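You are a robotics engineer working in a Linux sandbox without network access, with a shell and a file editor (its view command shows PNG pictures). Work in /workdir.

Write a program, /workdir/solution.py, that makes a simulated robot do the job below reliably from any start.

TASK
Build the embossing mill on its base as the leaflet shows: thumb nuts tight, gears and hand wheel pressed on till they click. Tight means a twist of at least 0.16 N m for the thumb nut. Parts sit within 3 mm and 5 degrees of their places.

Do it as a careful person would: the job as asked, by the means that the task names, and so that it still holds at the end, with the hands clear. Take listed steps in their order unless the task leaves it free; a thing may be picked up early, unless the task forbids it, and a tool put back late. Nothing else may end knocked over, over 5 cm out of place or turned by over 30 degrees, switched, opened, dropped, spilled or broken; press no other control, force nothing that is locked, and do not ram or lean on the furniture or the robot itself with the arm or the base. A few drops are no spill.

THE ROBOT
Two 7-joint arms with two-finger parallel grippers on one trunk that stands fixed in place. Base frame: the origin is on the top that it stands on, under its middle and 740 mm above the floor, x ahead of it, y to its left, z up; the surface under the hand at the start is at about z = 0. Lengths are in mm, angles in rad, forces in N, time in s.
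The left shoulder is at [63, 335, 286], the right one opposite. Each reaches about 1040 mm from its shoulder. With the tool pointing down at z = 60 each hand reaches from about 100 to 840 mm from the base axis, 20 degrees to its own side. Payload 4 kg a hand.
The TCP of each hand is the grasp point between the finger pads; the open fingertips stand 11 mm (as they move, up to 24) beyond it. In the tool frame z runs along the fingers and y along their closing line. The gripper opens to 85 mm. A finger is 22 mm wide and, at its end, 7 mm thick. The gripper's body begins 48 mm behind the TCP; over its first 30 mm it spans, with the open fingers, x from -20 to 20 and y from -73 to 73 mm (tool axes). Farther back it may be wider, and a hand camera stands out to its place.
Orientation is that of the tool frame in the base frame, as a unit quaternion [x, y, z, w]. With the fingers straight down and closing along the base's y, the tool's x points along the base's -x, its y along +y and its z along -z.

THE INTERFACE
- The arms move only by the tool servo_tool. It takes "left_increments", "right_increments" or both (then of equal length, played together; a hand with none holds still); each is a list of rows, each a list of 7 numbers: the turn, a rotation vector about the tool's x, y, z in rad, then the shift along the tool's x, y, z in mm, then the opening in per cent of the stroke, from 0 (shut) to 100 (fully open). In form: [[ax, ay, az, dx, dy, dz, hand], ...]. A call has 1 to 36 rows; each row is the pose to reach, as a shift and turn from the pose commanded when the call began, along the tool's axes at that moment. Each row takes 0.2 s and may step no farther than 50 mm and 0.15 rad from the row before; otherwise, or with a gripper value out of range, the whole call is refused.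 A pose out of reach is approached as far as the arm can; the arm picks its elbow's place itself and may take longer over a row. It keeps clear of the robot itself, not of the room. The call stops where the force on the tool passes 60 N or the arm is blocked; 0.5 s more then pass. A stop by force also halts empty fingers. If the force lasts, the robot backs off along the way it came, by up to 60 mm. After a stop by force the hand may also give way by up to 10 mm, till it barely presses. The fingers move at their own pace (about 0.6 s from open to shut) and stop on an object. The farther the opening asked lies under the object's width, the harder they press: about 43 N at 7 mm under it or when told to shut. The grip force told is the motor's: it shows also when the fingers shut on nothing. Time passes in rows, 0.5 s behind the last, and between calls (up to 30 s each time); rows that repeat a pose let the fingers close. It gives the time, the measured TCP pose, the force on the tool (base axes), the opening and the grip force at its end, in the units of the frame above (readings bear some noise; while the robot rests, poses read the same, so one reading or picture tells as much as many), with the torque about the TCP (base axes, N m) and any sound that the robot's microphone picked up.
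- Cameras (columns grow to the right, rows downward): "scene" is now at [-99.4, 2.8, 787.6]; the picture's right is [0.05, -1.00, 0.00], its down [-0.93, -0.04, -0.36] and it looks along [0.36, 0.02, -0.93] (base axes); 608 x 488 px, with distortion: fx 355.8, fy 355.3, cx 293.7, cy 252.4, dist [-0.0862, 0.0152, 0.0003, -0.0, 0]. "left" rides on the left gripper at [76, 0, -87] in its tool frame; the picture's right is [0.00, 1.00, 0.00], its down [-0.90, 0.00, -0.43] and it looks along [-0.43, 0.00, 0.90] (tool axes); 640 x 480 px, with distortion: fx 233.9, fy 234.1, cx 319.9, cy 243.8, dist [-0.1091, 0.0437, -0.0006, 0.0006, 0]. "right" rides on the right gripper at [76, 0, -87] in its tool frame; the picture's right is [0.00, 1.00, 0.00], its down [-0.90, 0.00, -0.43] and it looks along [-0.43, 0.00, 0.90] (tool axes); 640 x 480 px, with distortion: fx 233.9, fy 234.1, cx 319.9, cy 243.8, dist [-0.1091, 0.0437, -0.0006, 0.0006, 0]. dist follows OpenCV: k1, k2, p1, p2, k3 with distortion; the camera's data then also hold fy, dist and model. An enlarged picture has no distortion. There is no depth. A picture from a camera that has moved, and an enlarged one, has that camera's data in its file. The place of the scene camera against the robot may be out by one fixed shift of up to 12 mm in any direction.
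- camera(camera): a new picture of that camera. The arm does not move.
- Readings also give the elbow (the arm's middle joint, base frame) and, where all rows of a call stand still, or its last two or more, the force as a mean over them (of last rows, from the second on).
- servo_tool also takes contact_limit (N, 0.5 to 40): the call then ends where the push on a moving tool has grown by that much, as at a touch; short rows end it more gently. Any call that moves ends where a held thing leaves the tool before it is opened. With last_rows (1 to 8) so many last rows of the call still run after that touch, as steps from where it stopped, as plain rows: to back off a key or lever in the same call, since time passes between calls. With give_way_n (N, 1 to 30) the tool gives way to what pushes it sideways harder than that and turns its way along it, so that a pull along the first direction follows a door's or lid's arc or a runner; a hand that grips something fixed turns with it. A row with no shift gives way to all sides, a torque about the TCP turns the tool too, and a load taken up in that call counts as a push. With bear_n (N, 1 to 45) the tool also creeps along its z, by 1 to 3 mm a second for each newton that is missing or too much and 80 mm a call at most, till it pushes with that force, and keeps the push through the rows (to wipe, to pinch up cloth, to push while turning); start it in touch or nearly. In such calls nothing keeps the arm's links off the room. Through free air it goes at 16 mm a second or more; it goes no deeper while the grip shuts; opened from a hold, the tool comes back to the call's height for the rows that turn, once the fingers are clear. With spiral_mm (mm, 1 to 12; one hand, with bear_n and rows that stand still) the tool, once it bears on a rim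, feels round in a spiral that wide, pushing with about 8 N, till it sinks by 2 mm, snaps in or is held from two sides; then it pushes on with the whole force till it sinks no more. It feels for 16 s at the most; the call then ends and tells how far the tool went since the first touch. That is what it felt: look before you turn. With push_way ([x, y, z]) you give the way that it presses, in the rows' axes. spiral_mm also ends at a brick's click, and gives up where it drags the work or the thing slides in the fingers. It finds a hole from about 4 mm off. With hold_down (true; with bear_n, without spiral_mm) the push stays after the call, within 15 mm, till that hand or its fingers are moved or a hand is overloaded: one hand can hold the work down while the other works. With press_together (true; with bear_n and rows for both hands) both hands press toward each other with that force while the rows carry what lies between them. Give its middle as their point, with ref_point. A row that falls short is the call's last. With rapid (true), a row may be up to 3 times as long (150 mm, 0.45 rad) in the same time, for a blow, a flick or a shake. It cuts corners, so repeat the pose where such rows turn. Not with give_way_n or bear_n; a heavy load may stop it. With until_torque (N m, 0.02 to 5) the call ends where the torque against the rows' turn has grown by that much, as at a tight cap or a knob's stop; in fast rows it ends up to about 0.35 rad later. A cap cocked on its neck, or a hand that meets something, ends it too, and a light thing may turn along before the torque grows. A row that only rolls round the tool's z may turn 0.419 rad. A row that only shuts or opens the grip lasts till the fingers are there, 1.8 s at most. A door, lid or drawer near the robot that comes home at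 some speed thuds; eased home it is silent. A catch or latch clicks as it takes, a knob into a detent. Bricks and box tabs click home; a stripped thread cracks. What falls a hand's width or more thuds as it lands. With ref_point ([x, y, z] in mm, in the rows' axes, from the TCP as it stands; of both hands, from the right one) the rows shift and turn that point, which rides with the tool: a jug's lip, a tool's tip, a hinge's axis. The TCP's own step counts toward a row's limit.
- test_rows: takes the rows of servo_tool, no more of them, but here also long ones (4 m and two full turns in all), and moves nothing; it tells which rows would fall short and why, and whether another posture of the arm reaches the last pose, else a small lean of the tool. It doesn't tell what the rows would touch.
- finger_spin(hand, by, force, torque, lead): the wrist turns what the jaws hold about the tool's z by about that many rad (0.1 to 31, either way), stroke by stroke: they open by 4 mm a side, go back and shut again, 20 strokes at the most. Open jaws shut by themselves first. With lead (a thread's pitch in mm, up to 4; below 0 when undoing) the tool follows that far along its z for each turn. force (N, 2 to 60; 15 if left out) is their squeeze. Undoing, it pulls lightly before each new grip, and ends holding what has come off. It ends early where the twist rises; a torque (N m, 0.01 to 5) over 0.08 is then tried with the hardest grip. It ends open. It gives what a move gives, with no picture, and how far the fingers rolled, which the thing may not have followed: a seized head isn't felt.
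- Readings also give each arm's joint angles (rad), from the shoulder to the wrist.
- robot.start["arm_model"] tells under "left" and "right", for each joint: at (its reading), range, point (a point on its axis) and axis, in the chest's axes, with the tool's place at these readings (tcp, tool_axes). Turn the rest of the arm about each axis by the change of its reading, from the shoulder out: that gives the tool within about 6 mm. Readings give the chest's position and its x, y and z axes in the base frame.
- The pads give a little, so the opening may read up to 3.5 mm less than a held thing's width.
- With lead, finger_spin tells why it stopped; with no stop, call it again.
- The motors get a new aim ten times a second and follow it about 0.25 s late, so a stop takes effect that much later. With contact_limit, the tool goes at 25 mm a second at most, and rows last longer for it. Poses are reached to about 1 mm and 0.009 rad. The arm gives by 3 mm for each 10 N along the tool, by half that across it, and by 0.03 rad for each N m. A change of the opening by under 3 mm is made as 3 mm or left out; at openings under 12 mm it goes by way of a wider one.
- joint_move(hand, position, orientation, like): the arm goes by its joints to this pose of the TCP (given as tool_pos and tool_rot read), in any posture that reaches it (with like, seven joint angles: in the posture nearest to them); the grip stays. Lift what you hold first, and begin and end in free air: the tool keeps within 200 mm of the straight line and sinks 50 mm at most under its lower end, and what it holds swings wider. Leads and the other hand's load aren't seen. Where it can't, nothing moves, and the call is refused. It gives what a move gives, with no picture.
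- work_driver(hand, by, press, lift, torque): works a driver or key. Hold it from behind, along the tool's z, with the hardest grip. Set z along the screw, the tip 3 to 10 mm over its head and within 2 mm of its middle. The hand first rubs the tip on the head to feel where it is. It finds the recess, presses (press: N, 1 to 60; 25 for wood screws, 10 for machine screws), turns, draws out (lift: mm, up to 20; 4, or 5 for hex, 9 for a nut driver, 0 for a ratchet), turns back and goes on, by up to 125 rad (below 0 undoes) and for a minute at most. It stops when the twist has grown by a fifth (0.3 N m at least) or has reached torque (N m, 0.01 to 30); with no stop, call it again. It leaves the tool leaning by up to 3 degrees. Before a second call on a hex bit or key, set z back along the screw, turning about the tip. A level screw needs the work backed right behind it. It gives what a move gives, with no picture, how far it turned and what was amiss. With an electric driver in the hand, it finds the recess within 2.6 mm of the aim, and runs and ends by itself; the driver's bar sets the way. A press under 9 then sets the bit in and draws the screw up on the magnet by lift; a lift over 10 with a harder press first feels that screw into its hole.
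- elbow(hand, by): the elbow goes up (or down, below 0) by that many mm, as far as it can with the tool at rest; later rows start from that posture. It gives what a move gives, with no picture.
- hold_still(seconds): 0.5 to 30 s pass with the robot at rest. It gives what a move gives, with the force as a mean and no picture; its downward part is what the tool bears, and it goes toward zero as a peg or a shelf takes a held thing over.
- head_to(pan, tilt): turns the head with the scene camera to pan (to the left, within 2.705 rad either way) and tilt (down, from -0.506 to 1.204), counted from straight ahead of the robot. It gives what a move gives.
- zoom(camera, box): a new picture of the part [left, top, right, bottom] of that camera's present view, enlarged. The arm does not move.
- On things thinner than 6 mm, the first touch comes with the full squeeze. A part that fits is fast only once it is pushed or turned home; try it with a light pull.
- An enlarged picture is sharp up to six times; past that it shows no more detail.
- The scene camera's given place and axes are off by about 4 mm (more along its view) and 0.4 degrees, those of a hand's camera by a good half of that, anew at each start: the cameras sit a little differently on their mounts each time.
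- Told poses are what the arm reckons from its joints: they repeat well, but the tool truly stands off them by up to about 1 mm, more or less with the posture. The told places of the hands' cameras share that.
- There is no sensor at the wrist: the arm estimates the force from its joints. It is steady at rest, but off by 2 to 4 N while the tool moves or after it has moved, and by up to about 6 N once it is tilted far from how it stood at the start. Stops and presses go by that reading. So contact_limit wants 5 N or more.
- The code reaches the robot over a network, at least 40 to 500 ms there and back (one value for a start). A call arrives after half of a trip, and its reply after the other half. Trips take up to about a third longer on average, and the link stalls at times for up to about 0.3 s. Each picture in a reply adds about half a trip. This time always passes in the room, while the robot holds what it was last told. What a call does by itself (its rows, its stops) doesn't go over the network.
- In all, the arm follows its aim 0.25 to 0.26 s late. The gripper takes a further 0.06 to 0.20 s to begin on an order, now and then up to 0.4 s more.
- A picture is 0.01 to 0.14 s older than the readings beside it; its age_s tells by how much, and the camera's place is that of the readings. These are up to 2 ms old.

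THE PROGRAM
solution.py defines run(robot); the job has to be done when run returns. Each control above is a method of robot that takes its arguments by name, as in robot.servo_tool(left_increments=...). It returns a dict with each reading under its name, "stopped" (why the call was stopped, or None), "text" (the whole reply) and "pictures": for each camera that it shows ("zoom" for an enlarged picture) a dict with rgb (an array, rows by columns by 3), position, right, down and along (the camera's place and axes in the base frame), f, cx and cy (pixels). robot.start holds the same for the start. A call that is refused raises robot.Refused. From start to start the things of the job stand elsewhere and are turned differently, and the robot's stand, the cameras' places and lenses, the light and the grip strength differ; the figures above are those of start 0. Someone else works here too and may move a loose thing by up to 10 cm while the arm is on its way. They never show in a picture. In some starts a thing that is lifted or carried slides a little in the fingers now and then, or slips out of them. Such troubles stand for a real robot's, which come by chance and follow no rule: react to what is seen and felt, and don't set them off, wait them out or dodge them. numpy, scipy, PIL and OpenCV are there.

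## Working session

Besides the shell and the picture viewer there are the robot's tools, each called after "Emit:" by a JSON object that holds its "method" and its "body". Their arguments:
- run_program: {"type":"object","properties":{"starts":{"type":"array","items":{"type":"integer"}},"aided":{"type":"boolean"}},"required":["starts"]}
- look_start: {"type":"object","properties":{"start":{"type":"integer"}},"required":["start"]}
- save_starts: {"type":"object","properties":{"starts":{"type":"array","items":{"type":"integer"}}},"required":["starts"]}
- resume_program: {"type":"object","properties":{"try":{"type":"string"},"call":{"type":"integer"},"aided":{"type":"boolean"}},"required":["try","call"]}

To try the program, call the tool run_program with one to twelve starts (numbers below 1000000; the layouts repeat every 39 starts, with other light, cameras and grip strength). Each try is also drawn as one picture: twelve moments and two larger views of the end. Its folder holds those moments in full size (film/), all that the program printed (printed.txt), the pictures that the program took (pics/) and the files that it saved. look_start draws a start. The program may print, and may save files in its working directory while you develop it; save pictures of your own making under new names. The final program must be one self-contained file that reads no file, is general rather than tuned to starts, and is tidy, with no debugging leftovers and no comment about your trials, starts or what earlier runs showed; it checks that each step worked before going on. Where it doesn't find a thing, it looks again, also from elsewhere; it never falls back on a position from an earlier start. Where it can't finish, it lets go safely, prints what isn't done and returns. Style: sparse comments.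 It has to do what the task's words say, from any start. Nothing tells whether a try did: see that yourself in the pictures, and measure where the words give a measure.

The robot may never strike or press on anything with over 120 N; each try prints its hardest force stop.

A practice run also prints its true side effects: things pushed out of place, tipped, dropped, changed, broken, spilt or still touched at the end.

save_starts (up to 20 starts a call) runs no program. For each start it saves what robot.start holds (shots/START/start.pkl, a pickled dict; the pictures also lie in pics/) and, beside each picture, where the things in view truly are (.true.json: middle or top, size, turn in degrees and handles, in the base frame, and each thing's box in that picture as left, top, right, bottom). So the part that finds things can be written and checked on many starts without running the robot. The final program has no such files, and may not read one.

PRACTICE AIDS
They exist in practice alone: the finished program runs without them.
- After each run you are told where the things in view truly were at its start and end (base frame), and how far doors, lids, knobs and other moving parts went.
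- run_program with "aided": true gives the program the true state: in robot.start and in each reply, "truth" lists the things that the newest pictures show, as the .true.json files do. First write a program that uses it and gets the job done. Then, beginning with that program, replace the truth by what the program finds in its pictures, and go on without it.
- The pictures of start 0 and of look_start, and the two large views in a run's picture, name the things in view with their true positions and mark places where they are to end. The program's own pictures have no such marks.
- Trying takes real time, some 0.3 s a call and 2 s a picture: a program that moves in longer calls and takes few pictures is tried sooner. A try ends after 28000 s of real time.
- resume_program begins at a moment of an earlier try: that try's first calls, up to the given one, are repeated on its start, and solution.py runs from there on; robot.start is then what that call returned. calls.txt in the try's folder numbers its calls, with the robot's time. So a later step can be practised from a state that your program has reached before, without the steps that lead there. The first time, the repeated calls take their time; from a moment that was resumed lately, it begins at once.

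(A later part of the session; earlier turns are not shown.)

```bash
cd /workdir && dev/l 043_start220 100 110 150; grep -l "'side cheek', 1[01][0-9]\.[0-9], -[0-9]\.\|'side cheek', 1[01][0-9]\.[0-9], -1[0-9]\." runs/0[34]*/log.txt; grep -n "update.*'side cheek', 1[01][0-9]\.[0-9], -[0-9]\." runs/037_start135/log.txt | cut -c1-100; ls runs/043_start220/z{9[0-9],10[0-9]}.pkl 2>/dev/null
```

```text
100 update 17 [('side cheek', 104.1, -35.3, 19.9, 141, 'r0t0', 1.83)]
100 choose ('side cheek', 'left', 2.1, 'grasp', ([ -0.01, -0. , 53.59, -0. , 179.98, -0. ]), 'tilt', 0, 'open', (36.0), 'rel', 0.0, ([ 0., -70., 14.])
101 sv left 2 {} [104.9, -35.5, 70.8] gap 36.0 F [-0.9, -0.4, 1.1]  
102 sv left 1 {'cl': 9} [104.0, -34.9, 53.9] gap 36.0 F [-0.6, -0.1, 1.1]  
103 sv left 1 {'cl': 40} [104.0, -34.7, 54.1] gap 20.0 F [-0.9, 0.3, 1.7]  
104 sight_load 0.81 moved [ 0.68 -0.24 0.34] [-0.26 -0.12 0.07] at [ 0.68 -0.24 33.93]
105 sv left 6 {} [151.7, -34.1, 214.6] gap 20.0 F [-1.6, 0.6, -1.1]  
106 sv left 7 {} [248.0, -8.7, 216.6] gap 20.0 F [-1.2, 0.4, -1.1]  
107 sight_load 0.86 moved [ 0.62 -0.59 -0.12] [-0.33 -0.17 -0.01] at [ 1.3 -0.83 33.8 ]
108 sight_seat (([-0.35, -0.23, 0.37, -0.22, -0.05, 0.04]), 'part', ([ 1.18, 1.23, 148.36, 0.02, 0.27, -0.16])) (1.4s)
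109 sv left 3 {} [246.7, -10.7, 203.3] gap 20.0 F [-1.5, 0.2, -1.4]  
110 sv left 8 {'cl': 8} [246.1, -10.1, 178.2] gap 20.0 F [-1.3, 0.6, -1.0]  
110 advance (True, (110.0, 112.5, 4, 8), 'part', ([ -0.73, 0.03, 109.95, 0.02, 0.27, -0.16])) (4.2s)
runs/030_start57/log.txt
runs/037_start135/log.txt
193:[130 244s r462] update 14  [('side cheek', 108.9, -8.5, 19.6, 14, 'r0t1', 1.81)]
197:[132 250s r474] update 14  [('pressure pad', 117.0, 111.4, 3.5, 6, 'r0t0', 1.78), ('side cheek',
199:[133 250s r482] update 14  [('pressure pad', 116.7, 110.9, 3.7, 6, 'r0t0', 1.69), ('black bearin
runs/043_start220/z100.pkl
runs/043_start220/z104.pkl
runs/043_start220/z107.pkl
runs/043_start220/z108.pkl
runs/043_start220/z90.pkl
runs/043_start220/z91.pkl
runs/043_start220/z96.pkl
```

```bash
cd /workdir && dev/l 037_start135 133 146 150; dev/l 030_start57 90 190 170 | grep -A9 "'side cheek', 1[01][0-9]\.[0-9], -[0-9]\." | tail -14
```

```text
133 update 14 [('pressure pad', 116.7, 110.9, 3.7, 6, 'r0t0', 1.69), ('black bearing', 287.8, 11.5, 8.7, 20, 'r0t0', 1.55), ('side cheek', 108.2, -8.8
133 choose ('side cheek', 'right', 4.72, 'grasp', ([ 5.83, -0. , 49.64, 0. , 179.67, -0. ]), 'tilt', 1, 'open', (36.0), 'rel', 2.4, ([ 0., -70., 14.])
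134 sv right 2 {} [113.9, -7.2, 72.7] gap 35.7 F [1.0, 1.8, -1.0]  
135 sv right 1 {'cl': 9} [113.9, -7.9, 49.6] gap 35.7 F [1.0, 2.0, 0.3]  
136 sv right 1 {'cl': 40} [113.9, -7.9, 49.8] gap 20.1 F [1.0, 1.7, 1.2]  
137 sight_load 1.0 moved [0. 0. 0.] [-0. 0. -0.] at [ 6. 0. 29.6]
138 sv right 9 {} [270.9, -141.6, 207.7] gap 20.1 F [1.2, 2.8, -2.3]  
139 sv right 5 {} [303.9, -260.2, 212.2] gap 20.1 F [1.3, 1.7, -2.5]  
140 sight_load 0.84 moved [-0.27 0.04 1.08] [ 0.27 -0.77 0.12] at [ 5.73 0.04 30.68]
141 sight_seat (([-1.31, 0.61, 1.26, -0.15, 0.01, -0.06]), 'part', ([ 2.04, -0.68, 146.17, -0.33, -0.83, 0.13])) (1.5s)
142 sv right 3 {} [302.8, -261.0, 200.8] gap 20.1 F [1.6, 2.0, -2.8]  
143 sv right 8 {'cl': 8} [302.5, -260.1, 175.7] gap 20.1 F [2.8, 1.6, -2.5]  
143 advance (True, (110.0, 112.5, 4, 8), 'part', ([ 0.05, -0.16, 109.74, 0.01, -0.14, 0.01])) (6.1s)
144 sv right 3 {'cl': 15} [302.2, -259.3, 68.9] gap 20.1 F [3.1, 0.5, -1.2]  
144 advance (True, ((2.81517476877163), 10.5, 45, 15), 'part', ([-0.17, 0.94, 2.94, 0.01, -0.14, 0.13])) (11.7s)
145 sv right 1 {'cl': 40} [301.5, -259.5, 68.8] gap 27.5 F [1.1, 2.2, 0.6]  
146 sv right 5 {} [302.0, -259.7, 213.8] gap 27.5 F [0.5, 1.4, 0.5]  
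90 update 14 [('pressure pad', 117.5, 111.2, 3.4, 6, 'r0t0', 1.79), ('side cheek', 108.8, -9.0, 19.9, 15, 'r0t0', 1.2)]
90 choose ('side cheek', 'left', 3.9, 'grasp', ([ 5.99, -0. , 49.59, 0. , 179.98, -0. ]), 'tilt', 0, 'open', (36.0), 'rel', 2.6, ([ 0., -70., 14.])) (3.0s)
91 sv left 2 {} [114.1, -7.2, 70.7] gap 35.6 F [0.9, -0.7, -1.1]  
92 sv left 1 {'cl': 9} [114.6, -8.2, 50.3] gap 35.6 F [-1.4, 0.5, -0.3]  
93 sv left 1 {'cl': 40} [114.7, -8.4, 50.2] gap 20.2 F [-0.4, 0.5, 2.0]  
94 sight_load 0.57 moved [-0.33 0.32 0.3 ] [-0.16 0.57 0.21] at [ 5.67 0.32 29.88]
95 sv left 14 {} [301.7, -260.4, 212.6] gap 20.2 F [-0.1, 1.5, -1.8]  
96 sight_load 0.86 moved [-0.16 -0.26 0.96] [-0.09 -1.36 -0.08] at [ 5.5 0.06 30.84]
97 sight_seat (([-0.06, -0.4 , 0.91, -0.12, 0.08, -0.01]), 'part', ([ -0.25, -0.4 , 146.77, 0.27, -1.34, -0.08])) (1.7s)
98 sv left 3 {} [303.6, -259.5, 200.5] gap 20.2 F [0.0, -0.7, -2.8]  
```

```bash
cd /workdir && ls && wc -l src/*.py
```

```text
__pycache__
bak
dev
pics
runs
shots
solution.py
src
start0
view
    80 src/00_head.py
   150 src/10_shapes.py
   117 src/20_vision.py
   175 src/30_parts.py
   138 src/40_detect.py
    51 src/45_stereo.py
   162 src/50_arm.py
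   287 src/60_world.py
   343 src/70_motion.py
   183 src/80_plan.py
   291 src/85_fit.py
   419 src/90_job.py
  2396 total
```

```bash
cd /workdir && cat src/50_arm.py src/60_world.py
```

```text
# ---------------------------------------------------------------- the robot's build

def fingertip(gap):
    """How far the fingers reach past the TCP at this opening."""
    return np.sqrt(57.5 ** 2 - (gap / 2 - 5.5) ** 2) - 33


@functools.lru_cache(None)
def hand_shape(gap, slim=False):
    """The hand with room to spare or, if slim, only what surely hides a held part from its camera."""
    g, tip = gap / 2, fingertip(gap)
    finger = [(11, (g, g + 7.5), (tip - 38, tip)), (7.5, (g, g + 13.5), (tip - 40, tip - 7)), (14, (g, g + 33), (tip - 60, tip - 40)),
              (19.5, (g if slim else min(g, 7 + g / 3), g + 13), (-80, tip - 43)), (14, (g, g / 2 + 53), (-66, tip - 56))]
    boxes = finger + [(x, (-b, -a), z) for x, (a, b), z in finger]
    if slim:
        return Shape([Solid(*box, edged=False) for box in boxes + [(20, 42, (-95, -60))]])
    boxes += [(20, 42, (-95, -48)), (14, 69, (-98, -56 - g / 4)), (30, 38, (-95, -79)), ((-58, -30), 20, (-122, -79)),
              ((62, 102), 16, (-120, -89)), ((30, 90), 12, (-122, -104)), ((30, 86), 46, (-172, -141))]
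    return Shape([Solid(*box, edged=False) for box in boxes] + [rod(39, (-150, -95), edged=False), rod(47, (-175, -141), edged=False)])


COLUMN = Shape([rod(48, (0, 240), edged=False), rod(66, (230, 335), edged=False), Solid((-72, 0), 44, (0, 90), edged=False)])


def mast(pan):
    T = turn(Z * pan)
    return [(block(47, 47, (0, 100), 2), T), (block((-75, 82), 28, (92, 118)), T), (block((-200, -50), 70, (650, 850)), T),
            strut(carry(T, (-10, 0, 100)), carry(T, (-138, 0, 660)), 32)]


def zyz(R):
    """Both sets of angles about z, y and z that make up each rotation."""
    a = np.c_[np.arctan2(R[:, 1, 2], R[:, 0, 2]), np.arccos(np.clip(R[:, 2, 2], -1, 1)), np.arctan2(R[:, 2, 1], -R[:, 2, 0])]
    return a, a * (1, -1, 1) + (pi, 0, pi)


class Chain:
    """An arm's kinematics; joint angles come in rows."""

    def __init__(self, model, chest):
        self.at, (self.lo, self.hi) = np.array(model['at']), np.array(model['range']).T
        self.point, axis = carry(chest, model['point']), unit(np.array(model['axis'])) @ chest[:3, :3].T
        self.axis, self.cross = axis, np.array([np.cross(np.eye(3), a) for a in axis])
        self.tool = chest @ frame(Rotation.from_matrix(np.array(model['tool_axes']).T).as_matrix(), model['tcp'])
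        upright, P, A = (a[0] for a in self.fk(np.zeros(7)))
        self.upright, self.sign = upright[:3, :3], np.sign(A.sum(1))
        self.shoulder = np.r_[P[0, :2], P[1, 2]]
        self.upper, self.fore, self.hand = P[3, 2] - P[1, 2], P[5, 2] - P[3, 2], upright[2, 3] - P[5, 2]

    def fk(self, q):
        q = np.atleast_2d(q) - self.at
        steps = np.eye(3) + np.sin(q)[..., None, None] * self.cross + (1 - np.cos(q))[..., None, None] * (self.cross @ self.cross)
        R, t, P, A = np.eye(3), 0, np.empty((len(q), 7, 3)), np.empty((len(q), 7, 3))
        for i in range(7):
            P[:, i], A[:, i] = R @ self.point[i] + t, R @ self.axis[i]
            R = R @ steps[:, i]
            t = P[:, i] - R @ self.point[i]
        T = np.tile(np.eye(4), (len(q), 1, 1))
        T[:, :3, :3], T[:, :3, 3] = R, t
        return T @ self.tool, P, A

    def reach(self, q, goal, steps=2):
        """The nearest joint angles for the goal, which is how the arm itself follows a row, and the miss that is left."""
        for k in range(steps + 1):
            T, P, A = self.fk(q)
            R = goal[:3, :3] @ T[:, :3, :3].transpose(0, 2, 1)
            miss = np.hstack([(goal[:3, 3] - T[:, :3, 3]) / 300, (R[:, [2, 0, 1], [1, 2, 0]] - R[:, [1, 2, 0], [2, 0, 1]]) / 2])
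            if k == steps:
                return q, 300 * norm(miss, axis=1)
            arms, i, j = (T[:, None, :3, 3] - P) / 300, [1, 2, 0], [2, 0, 1]
            J = np.concatenate([A[..., i] * arms[..., j] - A[..., j] * arms[..., i], A], 2)
            step = (J @ np.linalg.solve(J.transpose(0, 2, 1) @ J + 1e-4 * np.eye(6), miss[..., None]))[..., 0]
            q = q + step * np.minimum(1, 0.5 / (np.abs(step).max(1, keepdims=True) + 1e-9))

    def follow(self, q, poses):
        """Joint angles along the poses, for each of the first postures; nan from where the arm cannot follow."""
        track = [np.atleast_2d(q)]
        alive, least = np.ones(len(track[0]), bool), np.minimum(self.margin(track[0]) - 0.02, 0)
        for pose in poses:
            q = np.full_like(track[0], np.nan)
            if alive.any():
                ahead, miss = self.reach(track[-1][alive], pose)
                good = (miss < 1.5) & (self.margin(ahead) > least[alive]) & (np.abs(ahead - track[-1][alive]).max(1) < 0.6)
                alive[alive] = good
                q[alive] = ahead[good]
            track.append(q)
        return np.stack(track, 1)

    def margin(self, q):
        """How far the joints may still turn before they come near a stop or stretch the arm."""
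        return np.minimum(np.minimum(q - self.lo, self.hi - q).min(-1) - 0.05, q[..., 3] - 0.3)

    def postures(self, goal):
        """Joint angles for the goal with the elbow up or swung aside."""
        wrist = goal[:3, 3] - self.hand * goal[:3, 2] - self.shoulder
        bend = (wrist @ wrist - self.upper ** 2 - self.fore ** 2) / (2 * self.upper * self.fore)
        if not np.cos(self.hi[3]) < bend < 0.97:
            return np.zeros((0, 7))
        bend = np.arccos(bend)
        lean = np.arctan2(norm(wrist[:2]), wrist[2]) - np.arctan2(self.fore * np.sin(bend), self.upper + self.fore * np.cos(bend))
        swings = np.array([0, 0.2, -0.2, 0.45, -0.45, 0.75, -0.75, 1.1, -1.1])
        upper = Rotation.from_rotvec(np.outer(swings, unit(wrist))) * Rotation.from_euler('ZY', [np.arctan2(wrist[1], wrist[0]), lean])
        fore = (upper * Rotation.from_rotvec(Y * bend)).inv().as_matrix() @ goal[:3, :3] @ self.upright.T
        q = np.vstack([np.c_[a, np.full(len(a), bend), b] for a in zyz(upper.as_matrix()) for b in zyz(fore)]) * self.sign
        q = (q + pi) % (2 * pi) - pi
        q, miss = self.reach(q[(np.abs(q[:, 2]) < 2.2) & (np.abs(q[:, 4]) < 2.2)], goal)
        return q[(miss < 1) & (self.margin(q) > 0)]

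    def wander(self, q):
        """How far the elbow may be off its forecast: near a joint's stop the arm swings it as it sees fit."""
        margin = np.delete(np.minimum(q - self.lo, self.hi - q), 3, -1).min(-1)
        return 12 * np.clip((0.45 - np.nan_to_num(margin)) / 0.15, 0, 1)

    def clearance(self, q, obstacles, stray=None):
        """The room that is left round the links, up to 48 mm, for joint angles of any shape."""
        T, P, _ = self.fk(np.nan_to_num(q.reshape(-1, 7)))
        joints = np.stack([P[:, 1], P[:, 3], P[:, 5], P[:, 6]], 1)
        along = np.r_[np.linspace(0.4, 1, 5), np.linspace(1.15, 2, 7), np.linspace(2.3, 2.9, 3)]
        link, part = np.minimum(along.astype(int), 2), (along - np.minimum(along.astype(int), 2))[:, None]
        points = joints[:, link] * (1 - part) + joints[:, link + 1] * part
        stray = self.wander(q) if stray is None else stray
        radius = np.where(along == 1, 62, 50) + np.outer(stray, np.maximum(1 - np.abs(along - 1), 0))
        room = (np.minimum(distances(points, obstacles, radius.max() + 48), points[..., 2]) - radius).min(1)
        own = norm(points[:, 7:] - np.clip(points[:, 7:], self.shoulder * (1, 1, 0), self.shoulder), axis=2).min(1) - 105
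        return np.where(np.isnan(q[..., 0]), -np.inf, np.minimum(np.minimum(room, own), 48).reshape(q.shape[:-1]))

    def swing(self, q):
        """How far the elbow is swung from its highest place."""
        P = self.fk(q)[1]
        along = P[:, 5] - P[:, 1]
        return np.arccos(np.clip((unit(np.cross(along, P[:, 3] - P[:, 1])) * unit(np.cross(along, Z))).sum(1), -1, 1))

    def awkward(self, q):
        return self.swing(q) + np.maximum(np.abs(q) - (2.5, 1.8, 1.5, 2.35, 1.3, 1.85, 2.3), 0) @ (1, 1, 0.5, 2, 1, 2, 1)

    def column(self):
        return COLUMN, shift(self.shoulder * (1, 1, 0))

    def stood_up(self):
        return [self.column(), strut(self.shoulder, self.shoulder + (-45, 0, 470), 60)]

    def links(self, q):
        P = self.fk(q)[1][0]
        return [strut(P[1], P[3] + 45 * unit(P[3] - P[1]), 58), strut(P[3], P[5] + 40 * unit(P[5] - P[3]), 52), strut(P[5], P[6], 47)]


def line(start, *ends, step=48.0):
    """Poses along straight moves from start through the ends, as rows may take them."""
    poses = []
    for end in ends:
        n = max(apart(start, end) / step, angle(start, end) / 0.14)
        n = int(np.ceil(n - 1e-4))
        poses += [between(start, end, k / n) for k in range(1, n + 1)]
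        start = end
    return poses


def upright(yaw, tilt=0.0):
    """The tool pointing down, its fingers swung by tilt to the camera's side."""
    return turn(Z * yaw) @ turn(Y * (pi + tilt))


# ---------------------------------------------------------------- what stands where

WELL_SEEN = 1.15


class Thing:
    def __init__(self, kind, pose, eye=None):
        self.kind, self.pose, self.eye = kind, pose, eye
        self.seat, self.score, self.sure = None, 0.0, 5.0

    @property
    def body(self):
        return self.kind.shape, self.pose

    @property
    def middle(self):
        return carry(self.pose, self.kind.shape.mid)

    @property
    def points(self):
        return carry(self.pose, self.kind.shape.skin)

    def surround(self, scale):
        return self.middle + scale * (carry(self.pose, self.kind.shape.corners) - self.middle)

    def overlap(self, bodies):
        return -distances(np.vstack([self.points, self.middle]), bodies, 1).min()

    def pierced_by(self, bodies):
        return any(distances(carry(pose, shape.solids[0].skin(6)), [self.body], 1).min() < -5 for shape, pose in bodies)

    def same_as(self, other):
        return np.abs(distances(self.points[::7], [other.body], 9)).mean() < 1.5

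    def in_line_with(self, other):
        """The share of this thing's picture that the other one covers, in front of it or behind."""
        beyond = self.eye + 2 * (self.points[::5] - self.eye)
        return other.kind.shape.hides(carry(inv(other.pose), beyond), carry(inv(other.pose), self.eye), 0).mean()

    def orient(self, views, earlier, upset=True):
        """Of the poses that look alike but for the part's mark, takes the one in which that shows, and showed earlier."""
        mark = self.kind.mark
        poses = [T for T in self.pose @ mark.mistakes if upset or not self.kind.rest_of(T)] if mark else []
        if len(poses) > 1:
            votes = [sum(mark.shown(view, T) for view in views) +
                     sum(t.sure for t in earlier if (T[:3, :3] @ mark.axis) @ t.pose[:3, :3] @ mark.axis > 0.7) for T in poses]
            votes[0] += 0.2
            self.pose, self.sure = poses[int(np.argmax(votes))], min(np.ptp(sorted(votes)[-2:]), 6)


def lying(views, kind, pose, spread, others=()):
    """The pose of a thing on the bench, moved onto its edges."""
    reaches = [r for r in (6, 4, 2.5) if r <= spread] + [2, 1.5, 1, 0.7]
    return fit_pose(views, kind.shape, pose, [spread, spread, 0.6, 0.003, 0.003, 0.15], reaches, others=others)


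def leaning(views, kind, pose):
    """The same for a thing that may be tilted or propped up."""
    pose = fit_pose(views, kind.shape, pose, [3, 3, 4, 0.1, 0.1, 0.1], [5, 4, 3, 2.5, 2, 1.5, 1, 0.7])
    sunk = -carry(pose, kind.shape.corners)[:, 2].min()
    return lying(views, kind, shift(0, 0, sunk) @ pose, 2) if sunk > 2 else pose


def base_in(view, guess):
    """The base's pose by one view alone, and how well it fits; the search widens while that is poor."""
    found = []
    for radius, count in ((0, 1), (7, 4), (14, 8), (22, 12)):
        for T in rolls(Z, count):
            pose = fit_pose([view], BASE.shape, guess @ shift(radius * T[:3, 0]), [10, 10, 4, 0.008, 0.008, 0.02], [9, 7, 5, 4, 3, 2, 1.5, 1, 0.6])
            found.append((edge_score(view, BASE.shape, pose)[0], pose))
        score, pose = max(found, key=lambda f: f[0])
        if radius and score > 0.55:
            break
    return score, pose


def hand_eye(views, mill):
    """The correction of the camera's seat and the base's pose that bring the views to agree, if three of them do."""
    start = shift(*mill[:2, 3], 0) @ turn(Z * rotvec(mill)[2])
    sigma = np.array([12, 12, 0.4, 0.001, 0.001, 0.03, 3, 3, 4, 0.006, 0.006, 0.006])

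    def expected(view, x):
        return view.told @ inv(nudge(x[6:])) @ inv(view.told) @ start @ nudge(x[:6])

    def miss(view, pose, x):
        local, change = carry(inv(view.told) @ pose, 40 * Z), inv(view.told) @ pose @ inv(expected(view, x)) @ view.told
        return np.r_[(carry(change, local) - local) / (0.6, 0.6, 0.8), rotvec(change) / 0.002]

    seen = [(view, *base_in(view, start)) for view in views]
    good = [(view, pose) for view, score, pose in seen if score > max(0.45, 0.8 * max(s[1] for s in seen))]
    x = sigma * least_squares(lambda u: np.concatenate([u] + [miss(*g, u * sigma) for g in good]), 0 * sigma, loss='soft_l1', f_scale=2).x
    if sum(np.abs(miss(*g, x)).max() < 4 for g in good) >= 3:
        return nudge(x[6:]), start @ nudge(x[:6])


class World:
    def __init__(self, pan):
        self.mast, self.room, self.furniture, self.things, self.memory, self.upset = mast(pan), [], [], [], [], set()
        self.mill, self.bench = np.eye(4), np.array([[0, -420], [580, 420]])

    def over_bench(self, points, margin=0.0):
        local = carry(inv(self.mill), points)[..., :2]
        return ((local > self.bench[0] + margin) & (local < self.bench[1] - margin)).all(-1)

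    @property
    def loose(self):
        return [t for t in self.things if t.seat is None]

    @property
    def built(self):
        return [(BASE.shape, self.mill)] + [t.body for t in self.things if t.seat is not None]

    @property
    def fixed(self):
        return self.furniture + self.mast[:1] + self.built

    def ways_up(self, pose):
        """Straight up, and leaning toward the mill, which leads off the walls and the mast."""
        return np.array([Z, Z + 0.3 * unit((self.mill - pose)[:3, 3] * (1, 1, 0) + 1e-6)])

    def spots(self, step, margin):
        return carry(self.mill, [(x, y, 10) for x in spaced(*self.bench[:, 0] + (margin, -margin), step)
                                 for y in spaced(*self.bench[:, 1] + (margin, -margin), step)])

    def known(self, kind):
        return [t for t in self.loose if t.kind is kind]

    def forget(self, thing):
        self.things = [t for t in self.things if t is not thing]

    def open_seats(self, kind):
        return [seat for seat in dict(STEPS)[kind] if not any(t.seat is seat for t in self.things)]

    def wanted(self, kind):
        return len(self.open_seats(kind))

    def nest(self, thing):
        """The open seat that a loose thing is clearly seen to have got onto, and which way round."""
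        kind = thing.kind
        for seat, twin in itertools.product(self.open_seats(kind), kind.twins) if thing.score > 0.75 else ():
            offset = inv(self.mill @ seat) @ thing.pose @ inv(twin)
            if norm(offset[:2, 3]) < 6 and -8 < offset[2, 3] < 3 + kind.entry * bool(kind.shape.cuts) and norm(rotvec(offset)) < 0.2:
                return seat, twin

    def obstacles(self, but=None):
        return self.room + self.mast + self.furniture + [(BASE.shape, self.mill)] + [t.body for t in self.things if t is not but]

    def base_shown(self, view):
        colours = Colours(view, self.over_bench)
        found = []
        for _, pose in colours.matches(BASE, np.eye(4), 300 * X, 500)[:4]:
            pose = fit_pose([view], BASE.shape, pose, [8, 8, 8, 0.005, 0.005, 0.1], [8, 6, 4, 3, 2])
            found.append((colours.score(BASE, pose)[0] + 2 * edge_score(view, BASE.shape, pose)[0], pose))
        score, pose = max(found, key=lambda f: f[0], default=(0, None))
        return pose if score > 1.7 else None

    def face_triangle(self, views):
        patch = (TRIANGLE + TRIANGLE.mean(0)) / 2
        redness = [max(shades(v.sample(v.project(carry(self.mill @ T, patch))[None]))[..., 1].mean() for v in views) for T in HALF_TURN]
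        self.mill = self.mill @ HALF_TURN[int(np.argmax(redness))]

    def find_room(self, view):
        """The bench's edges, the walls behind it and beside the gears, and the leaflet that leans behind the mill."""
        self.bench = np.array([[-500, -900], [700, 900]])
        known = Colours(view, self.over_bench).free(0)
        bare = Colours(view, functools.partial(self.over_bench, margin=330)).fits['bench'] * known
        blue = cv2.erode(np.uint8(bare > 0.8), np.ones((3, 3), np.uint8))
        _, labels, stats, _ = cv2.connectedComponentsWithStats(blue)
        rows, columns = np.nonzero(np.isin(labels, 1 + np.flatnonzero(stats[1:, 4] > 0.15 * stats[1:, 4].max())))
        spots = carry(inv(self.mill), view.ground(np.c_[columns, rows], self.mill[2, 3]))[:, :2]
        (front, right), (back, left) = np.percentile(spots, [0.15, 99.85], axis=0) + [[-5], [5]]
        # Glare can bleach the end that no wall shades.
        self.set_room(np.array([[front, right], [back, max(left, -right - 10)]]))
        rim = np.array([(0, y, 0) for y in spaced(-205, 205, 10)] + [(0, y, z) for y in (-210, 210) for z in spaced(5, 125, 6)])
        out = np.where(rim[:, 2:] == 0, -Z, np.sign(rim[:, 1:2]) * Y)
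        bare += 0.5 * (1 - known)

        def contrast(T):
            pixels = np.float32(view.project(carry(T, [rim + 6 * out, rim - 6 * out])))
            return np.subtract(*cv2.remap(bare, pixels, None, cv2.INTER_LINEAR).mean(1))

        places = [self.mill @ shift(x, y, 0) @ turn(Y * pi / 6) for x in range(200, 320, 4) for y in range(-160, 161, 4)]
        self.furniture = [(LEAFLET, max(places, key=contrast))]

    def set_room(self, bench):
        self.bench = (front, right), (back, left) = bench
        walls = [((back, back + 500), 2000, 2000), (2000, (right - 500, right), 2000)]
        next_bench = [((200, back), (left + 40, 2000), (0, 290)), ((front, back), (left + 20, 2000), (0, 60))]
        self.room = [(block(*bounds), self.mill) for bounds in walls + next_bench]

    def guesses(self, colours, kind, near, reach):
        """Poses worth a closer fit."""
        return [pose for pose in self.placings(colours, kind, near, reach) if norm((carry(pose, kind.shape.mid) - near)[:2]) < reach
                and np.greater(colours.score(kind, pose), (0.15, 0.3)).all()]

    def placings(self, colours, kind, near, reach):
        """Where the part's colour shows, and where it was before; a kind that has been upset may lie any way up."""
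        ways = None if kind in self.upset else 1
        for rest, level in itertools.product(kind.rests[:ways], kind.levels[:ways]):
            for _, pose in colours.matches(kind, shift(0, 0, level) @ rest, near, reach)[:self.wanted(kind) + 2]:
                middle = shift(carry(pose, kind.shape.mid))
                yield from [middle @ T @ inv(middle) @ pose for T in HALF_TURN] if kind.rest_of(rest) else [pose @ T for T in kind.lookalikes]
        for thing in self.known(kind):
            errors = np.array(kind.levels) - carry(thing.pose, kind.shape.corners)[:, 2].min()
            yield from (shift(0, 0, min(errors, key=abs) * (np.abs(errors).min() < 3)) @ thing.pose @ T for T in kind.lookalikes)

    def appraise(self, colours, views, kind, pose):
        """The thing at this pose, if it is clear enough; less will do where more than one viewpoint agrees."""
        thing = Thing(kind, kind.righted(pose), views[0].eye)
        earlier = [t for t in self.memory if t.kind is kind and norm(t.middle - thing.middle) < 0.35 * kind.shape.radius]
        thing.orient(views, earlier[-1:], kind in self.upset)
        pose = thing.pose
        (colour, share), edges = colours.score(kind, pose), np.mean([edge_score(view, *thing.body)[0] for view in views])
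        lowest, upended = thing.points[:, 2].min(), kind.rest_of(pose) > 0
        flat = max((rest @ T)[2, :3] @ pose[2, :3] for rest in kind.rests for T in kind.twins) > 0.9998 and lowest < kind.levels[0] + 4
        thing.score = (colour + edges) * min(1, 0.4 + 0.7 * share) - 0.12 * (not flat) / len(views) - 0.03 * upended + 0.05 * min(lowest + 1, 0)
        if min(colour, edges) < 0.3 or lowest < -4 or (thing.overlap(self.fixed) > 4.4 or thing.pierced_by(self.built)) and not self.nest(thing):
            return None
        if len(views) > 1:
            return thing if edges > 0.42 else None
        if any(thing.same_as(t) and norm(t.eye - thing.eye) > 30 for t in self.known(kind)):
            return thing if thing.score > 0.7 else None
        return thing if thing.score > (1.1 if upended or not flat else 0.85) and lowest < kind.levels[0] + 4 else None

    def candidates(self, colours, near, reach):
        views = [colours.view]
        for kind in (k for k, _ in STEPS if self.wanted(k)):
            for guess in self.guesses(colours, kind, near, reach):
                pose = lying(views, kind, guess, 4)
                yield self.appraise(colours, views, kind, pose)
                if kind in self.upset and reach < 300:
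                    yield self.appraise(colours, views, kind, leaning(views, kind, pose))

    def accept(self, found, stale):
        """Takes in the best of the things that were found, as far as they go together."""
        seen = []
        for thing in sorted(filter(None, found), key=lambda t: -t.score):
            room = sum(t.kind is thing.kind for t in seen) < self.wanted(thing.kind)
            if room and thing.overlap([t.body for t in seen]) < 3 and all(thing.in_line_with(t) < 0.6 for t in seen):
                seen.append(thing)
        keep = [t for t in self.things if t.seat is not None or (t not in stale and t.overlap([s.body for s in seen]) < 3)]
        self.things, self.memory = keep + seen, self.memory + seen
        return seen

    def update(self, views, near, reach):
        """Takes in the loose things that the views show within reach of a place."""
        found, stale = [], []
        for view in views:
            colours = Colours(view, functools.partial(self.over_bench, margin=8))
            found += self.candidates(colours, near, reach)
            stale += [t for t in self.loose if norm((t.middle - near)[:2]) < reach - 10 and colours.score(t.kind, t.pose)[1] > 0.7]
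        return self.accept(found, stale)

    def nested(self, colours, views, kind, near, reach):
        """Parts of a kind that have fallen onto a seat of theirs."""
        for seat, height, T in itertools.product(self.open_seats(kind), (0, 6), kind.lookalikes):
            pose = self.mill @ seat @ shift(0, 0, height) @ T
            thing = norm((pose[:3, 3] - near)[:2]) < reach and self.appraise(colours, views, kind, leaning(views, kind, pose))
            if thing and self.nest(thing):
                thing.score += 0.4
                yield thing

    def trace(self, views, kind, near, reach):
        """Takes in the things of a kind, however they lean or perch, from views that were taken side by side."""
        view, colours = views[0], Colours(views[0], self.over_bench)
        clear = [t for t in self.loose if t.kind is not kind and t.score > WELL_SEEN]
        others = [t.body for t in clear] + self.fixed + view.blockers
        points, pixels = relief(views)
        coloured = cv2.dilate(colours.fits[kind.colour], np.ones((5, 5)))[pixels[:, 1], pixels[:, 0]] > 0.5
        points = points[coloured & (points[:, 2] > 5) & self.over_bench(points)]
        points = points[distances(points, others, 4) > 3.5]
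        guesses = self.guesses(colours, kind, near, reach)
        starts = [shift(unit(view.eye - pose[:3, 3]) * 8) @ pose for pose in guesses]
        for cluster, middle in itertools.islice(clusters(points, kind.shape.radius), self.wanted(kind) + 2):
            tried = []
            for pose in wrap(kind.shape, cluster, middle - 5 * Z):
                thing = Thing(kind, pose)
                if len(tried) < 8 and thing.points[:, 2].min() > -7 and not any(map(thing.same_as, tried)) and thing.overlap(others) < 9:
                    tried.append(thing)
            starts += [t.pose @ T for t in tried for T in kind.lookalikes[:1 if kind.round else 2]]
        poses = [lying(views, kind, pose, 4) for pose in guesses] + [leaning(views, kind, pose) for pose in starts]
        found = [t for t in (self.appraise(colours, views, kind, pose) for pose in poses) if t and t.overlap(others) < 6]
        found = [t for t in found if t.score > WELL_SEEN or all(t.in_line_with(other) < 0.6 for other in clear)]
        found += self.nested(colours, views, kind, near, reach)
        return self.accept(found, [t for t in self.known(kind) if any(t.in_line_with(other) > 0.3 for other in found)])
```

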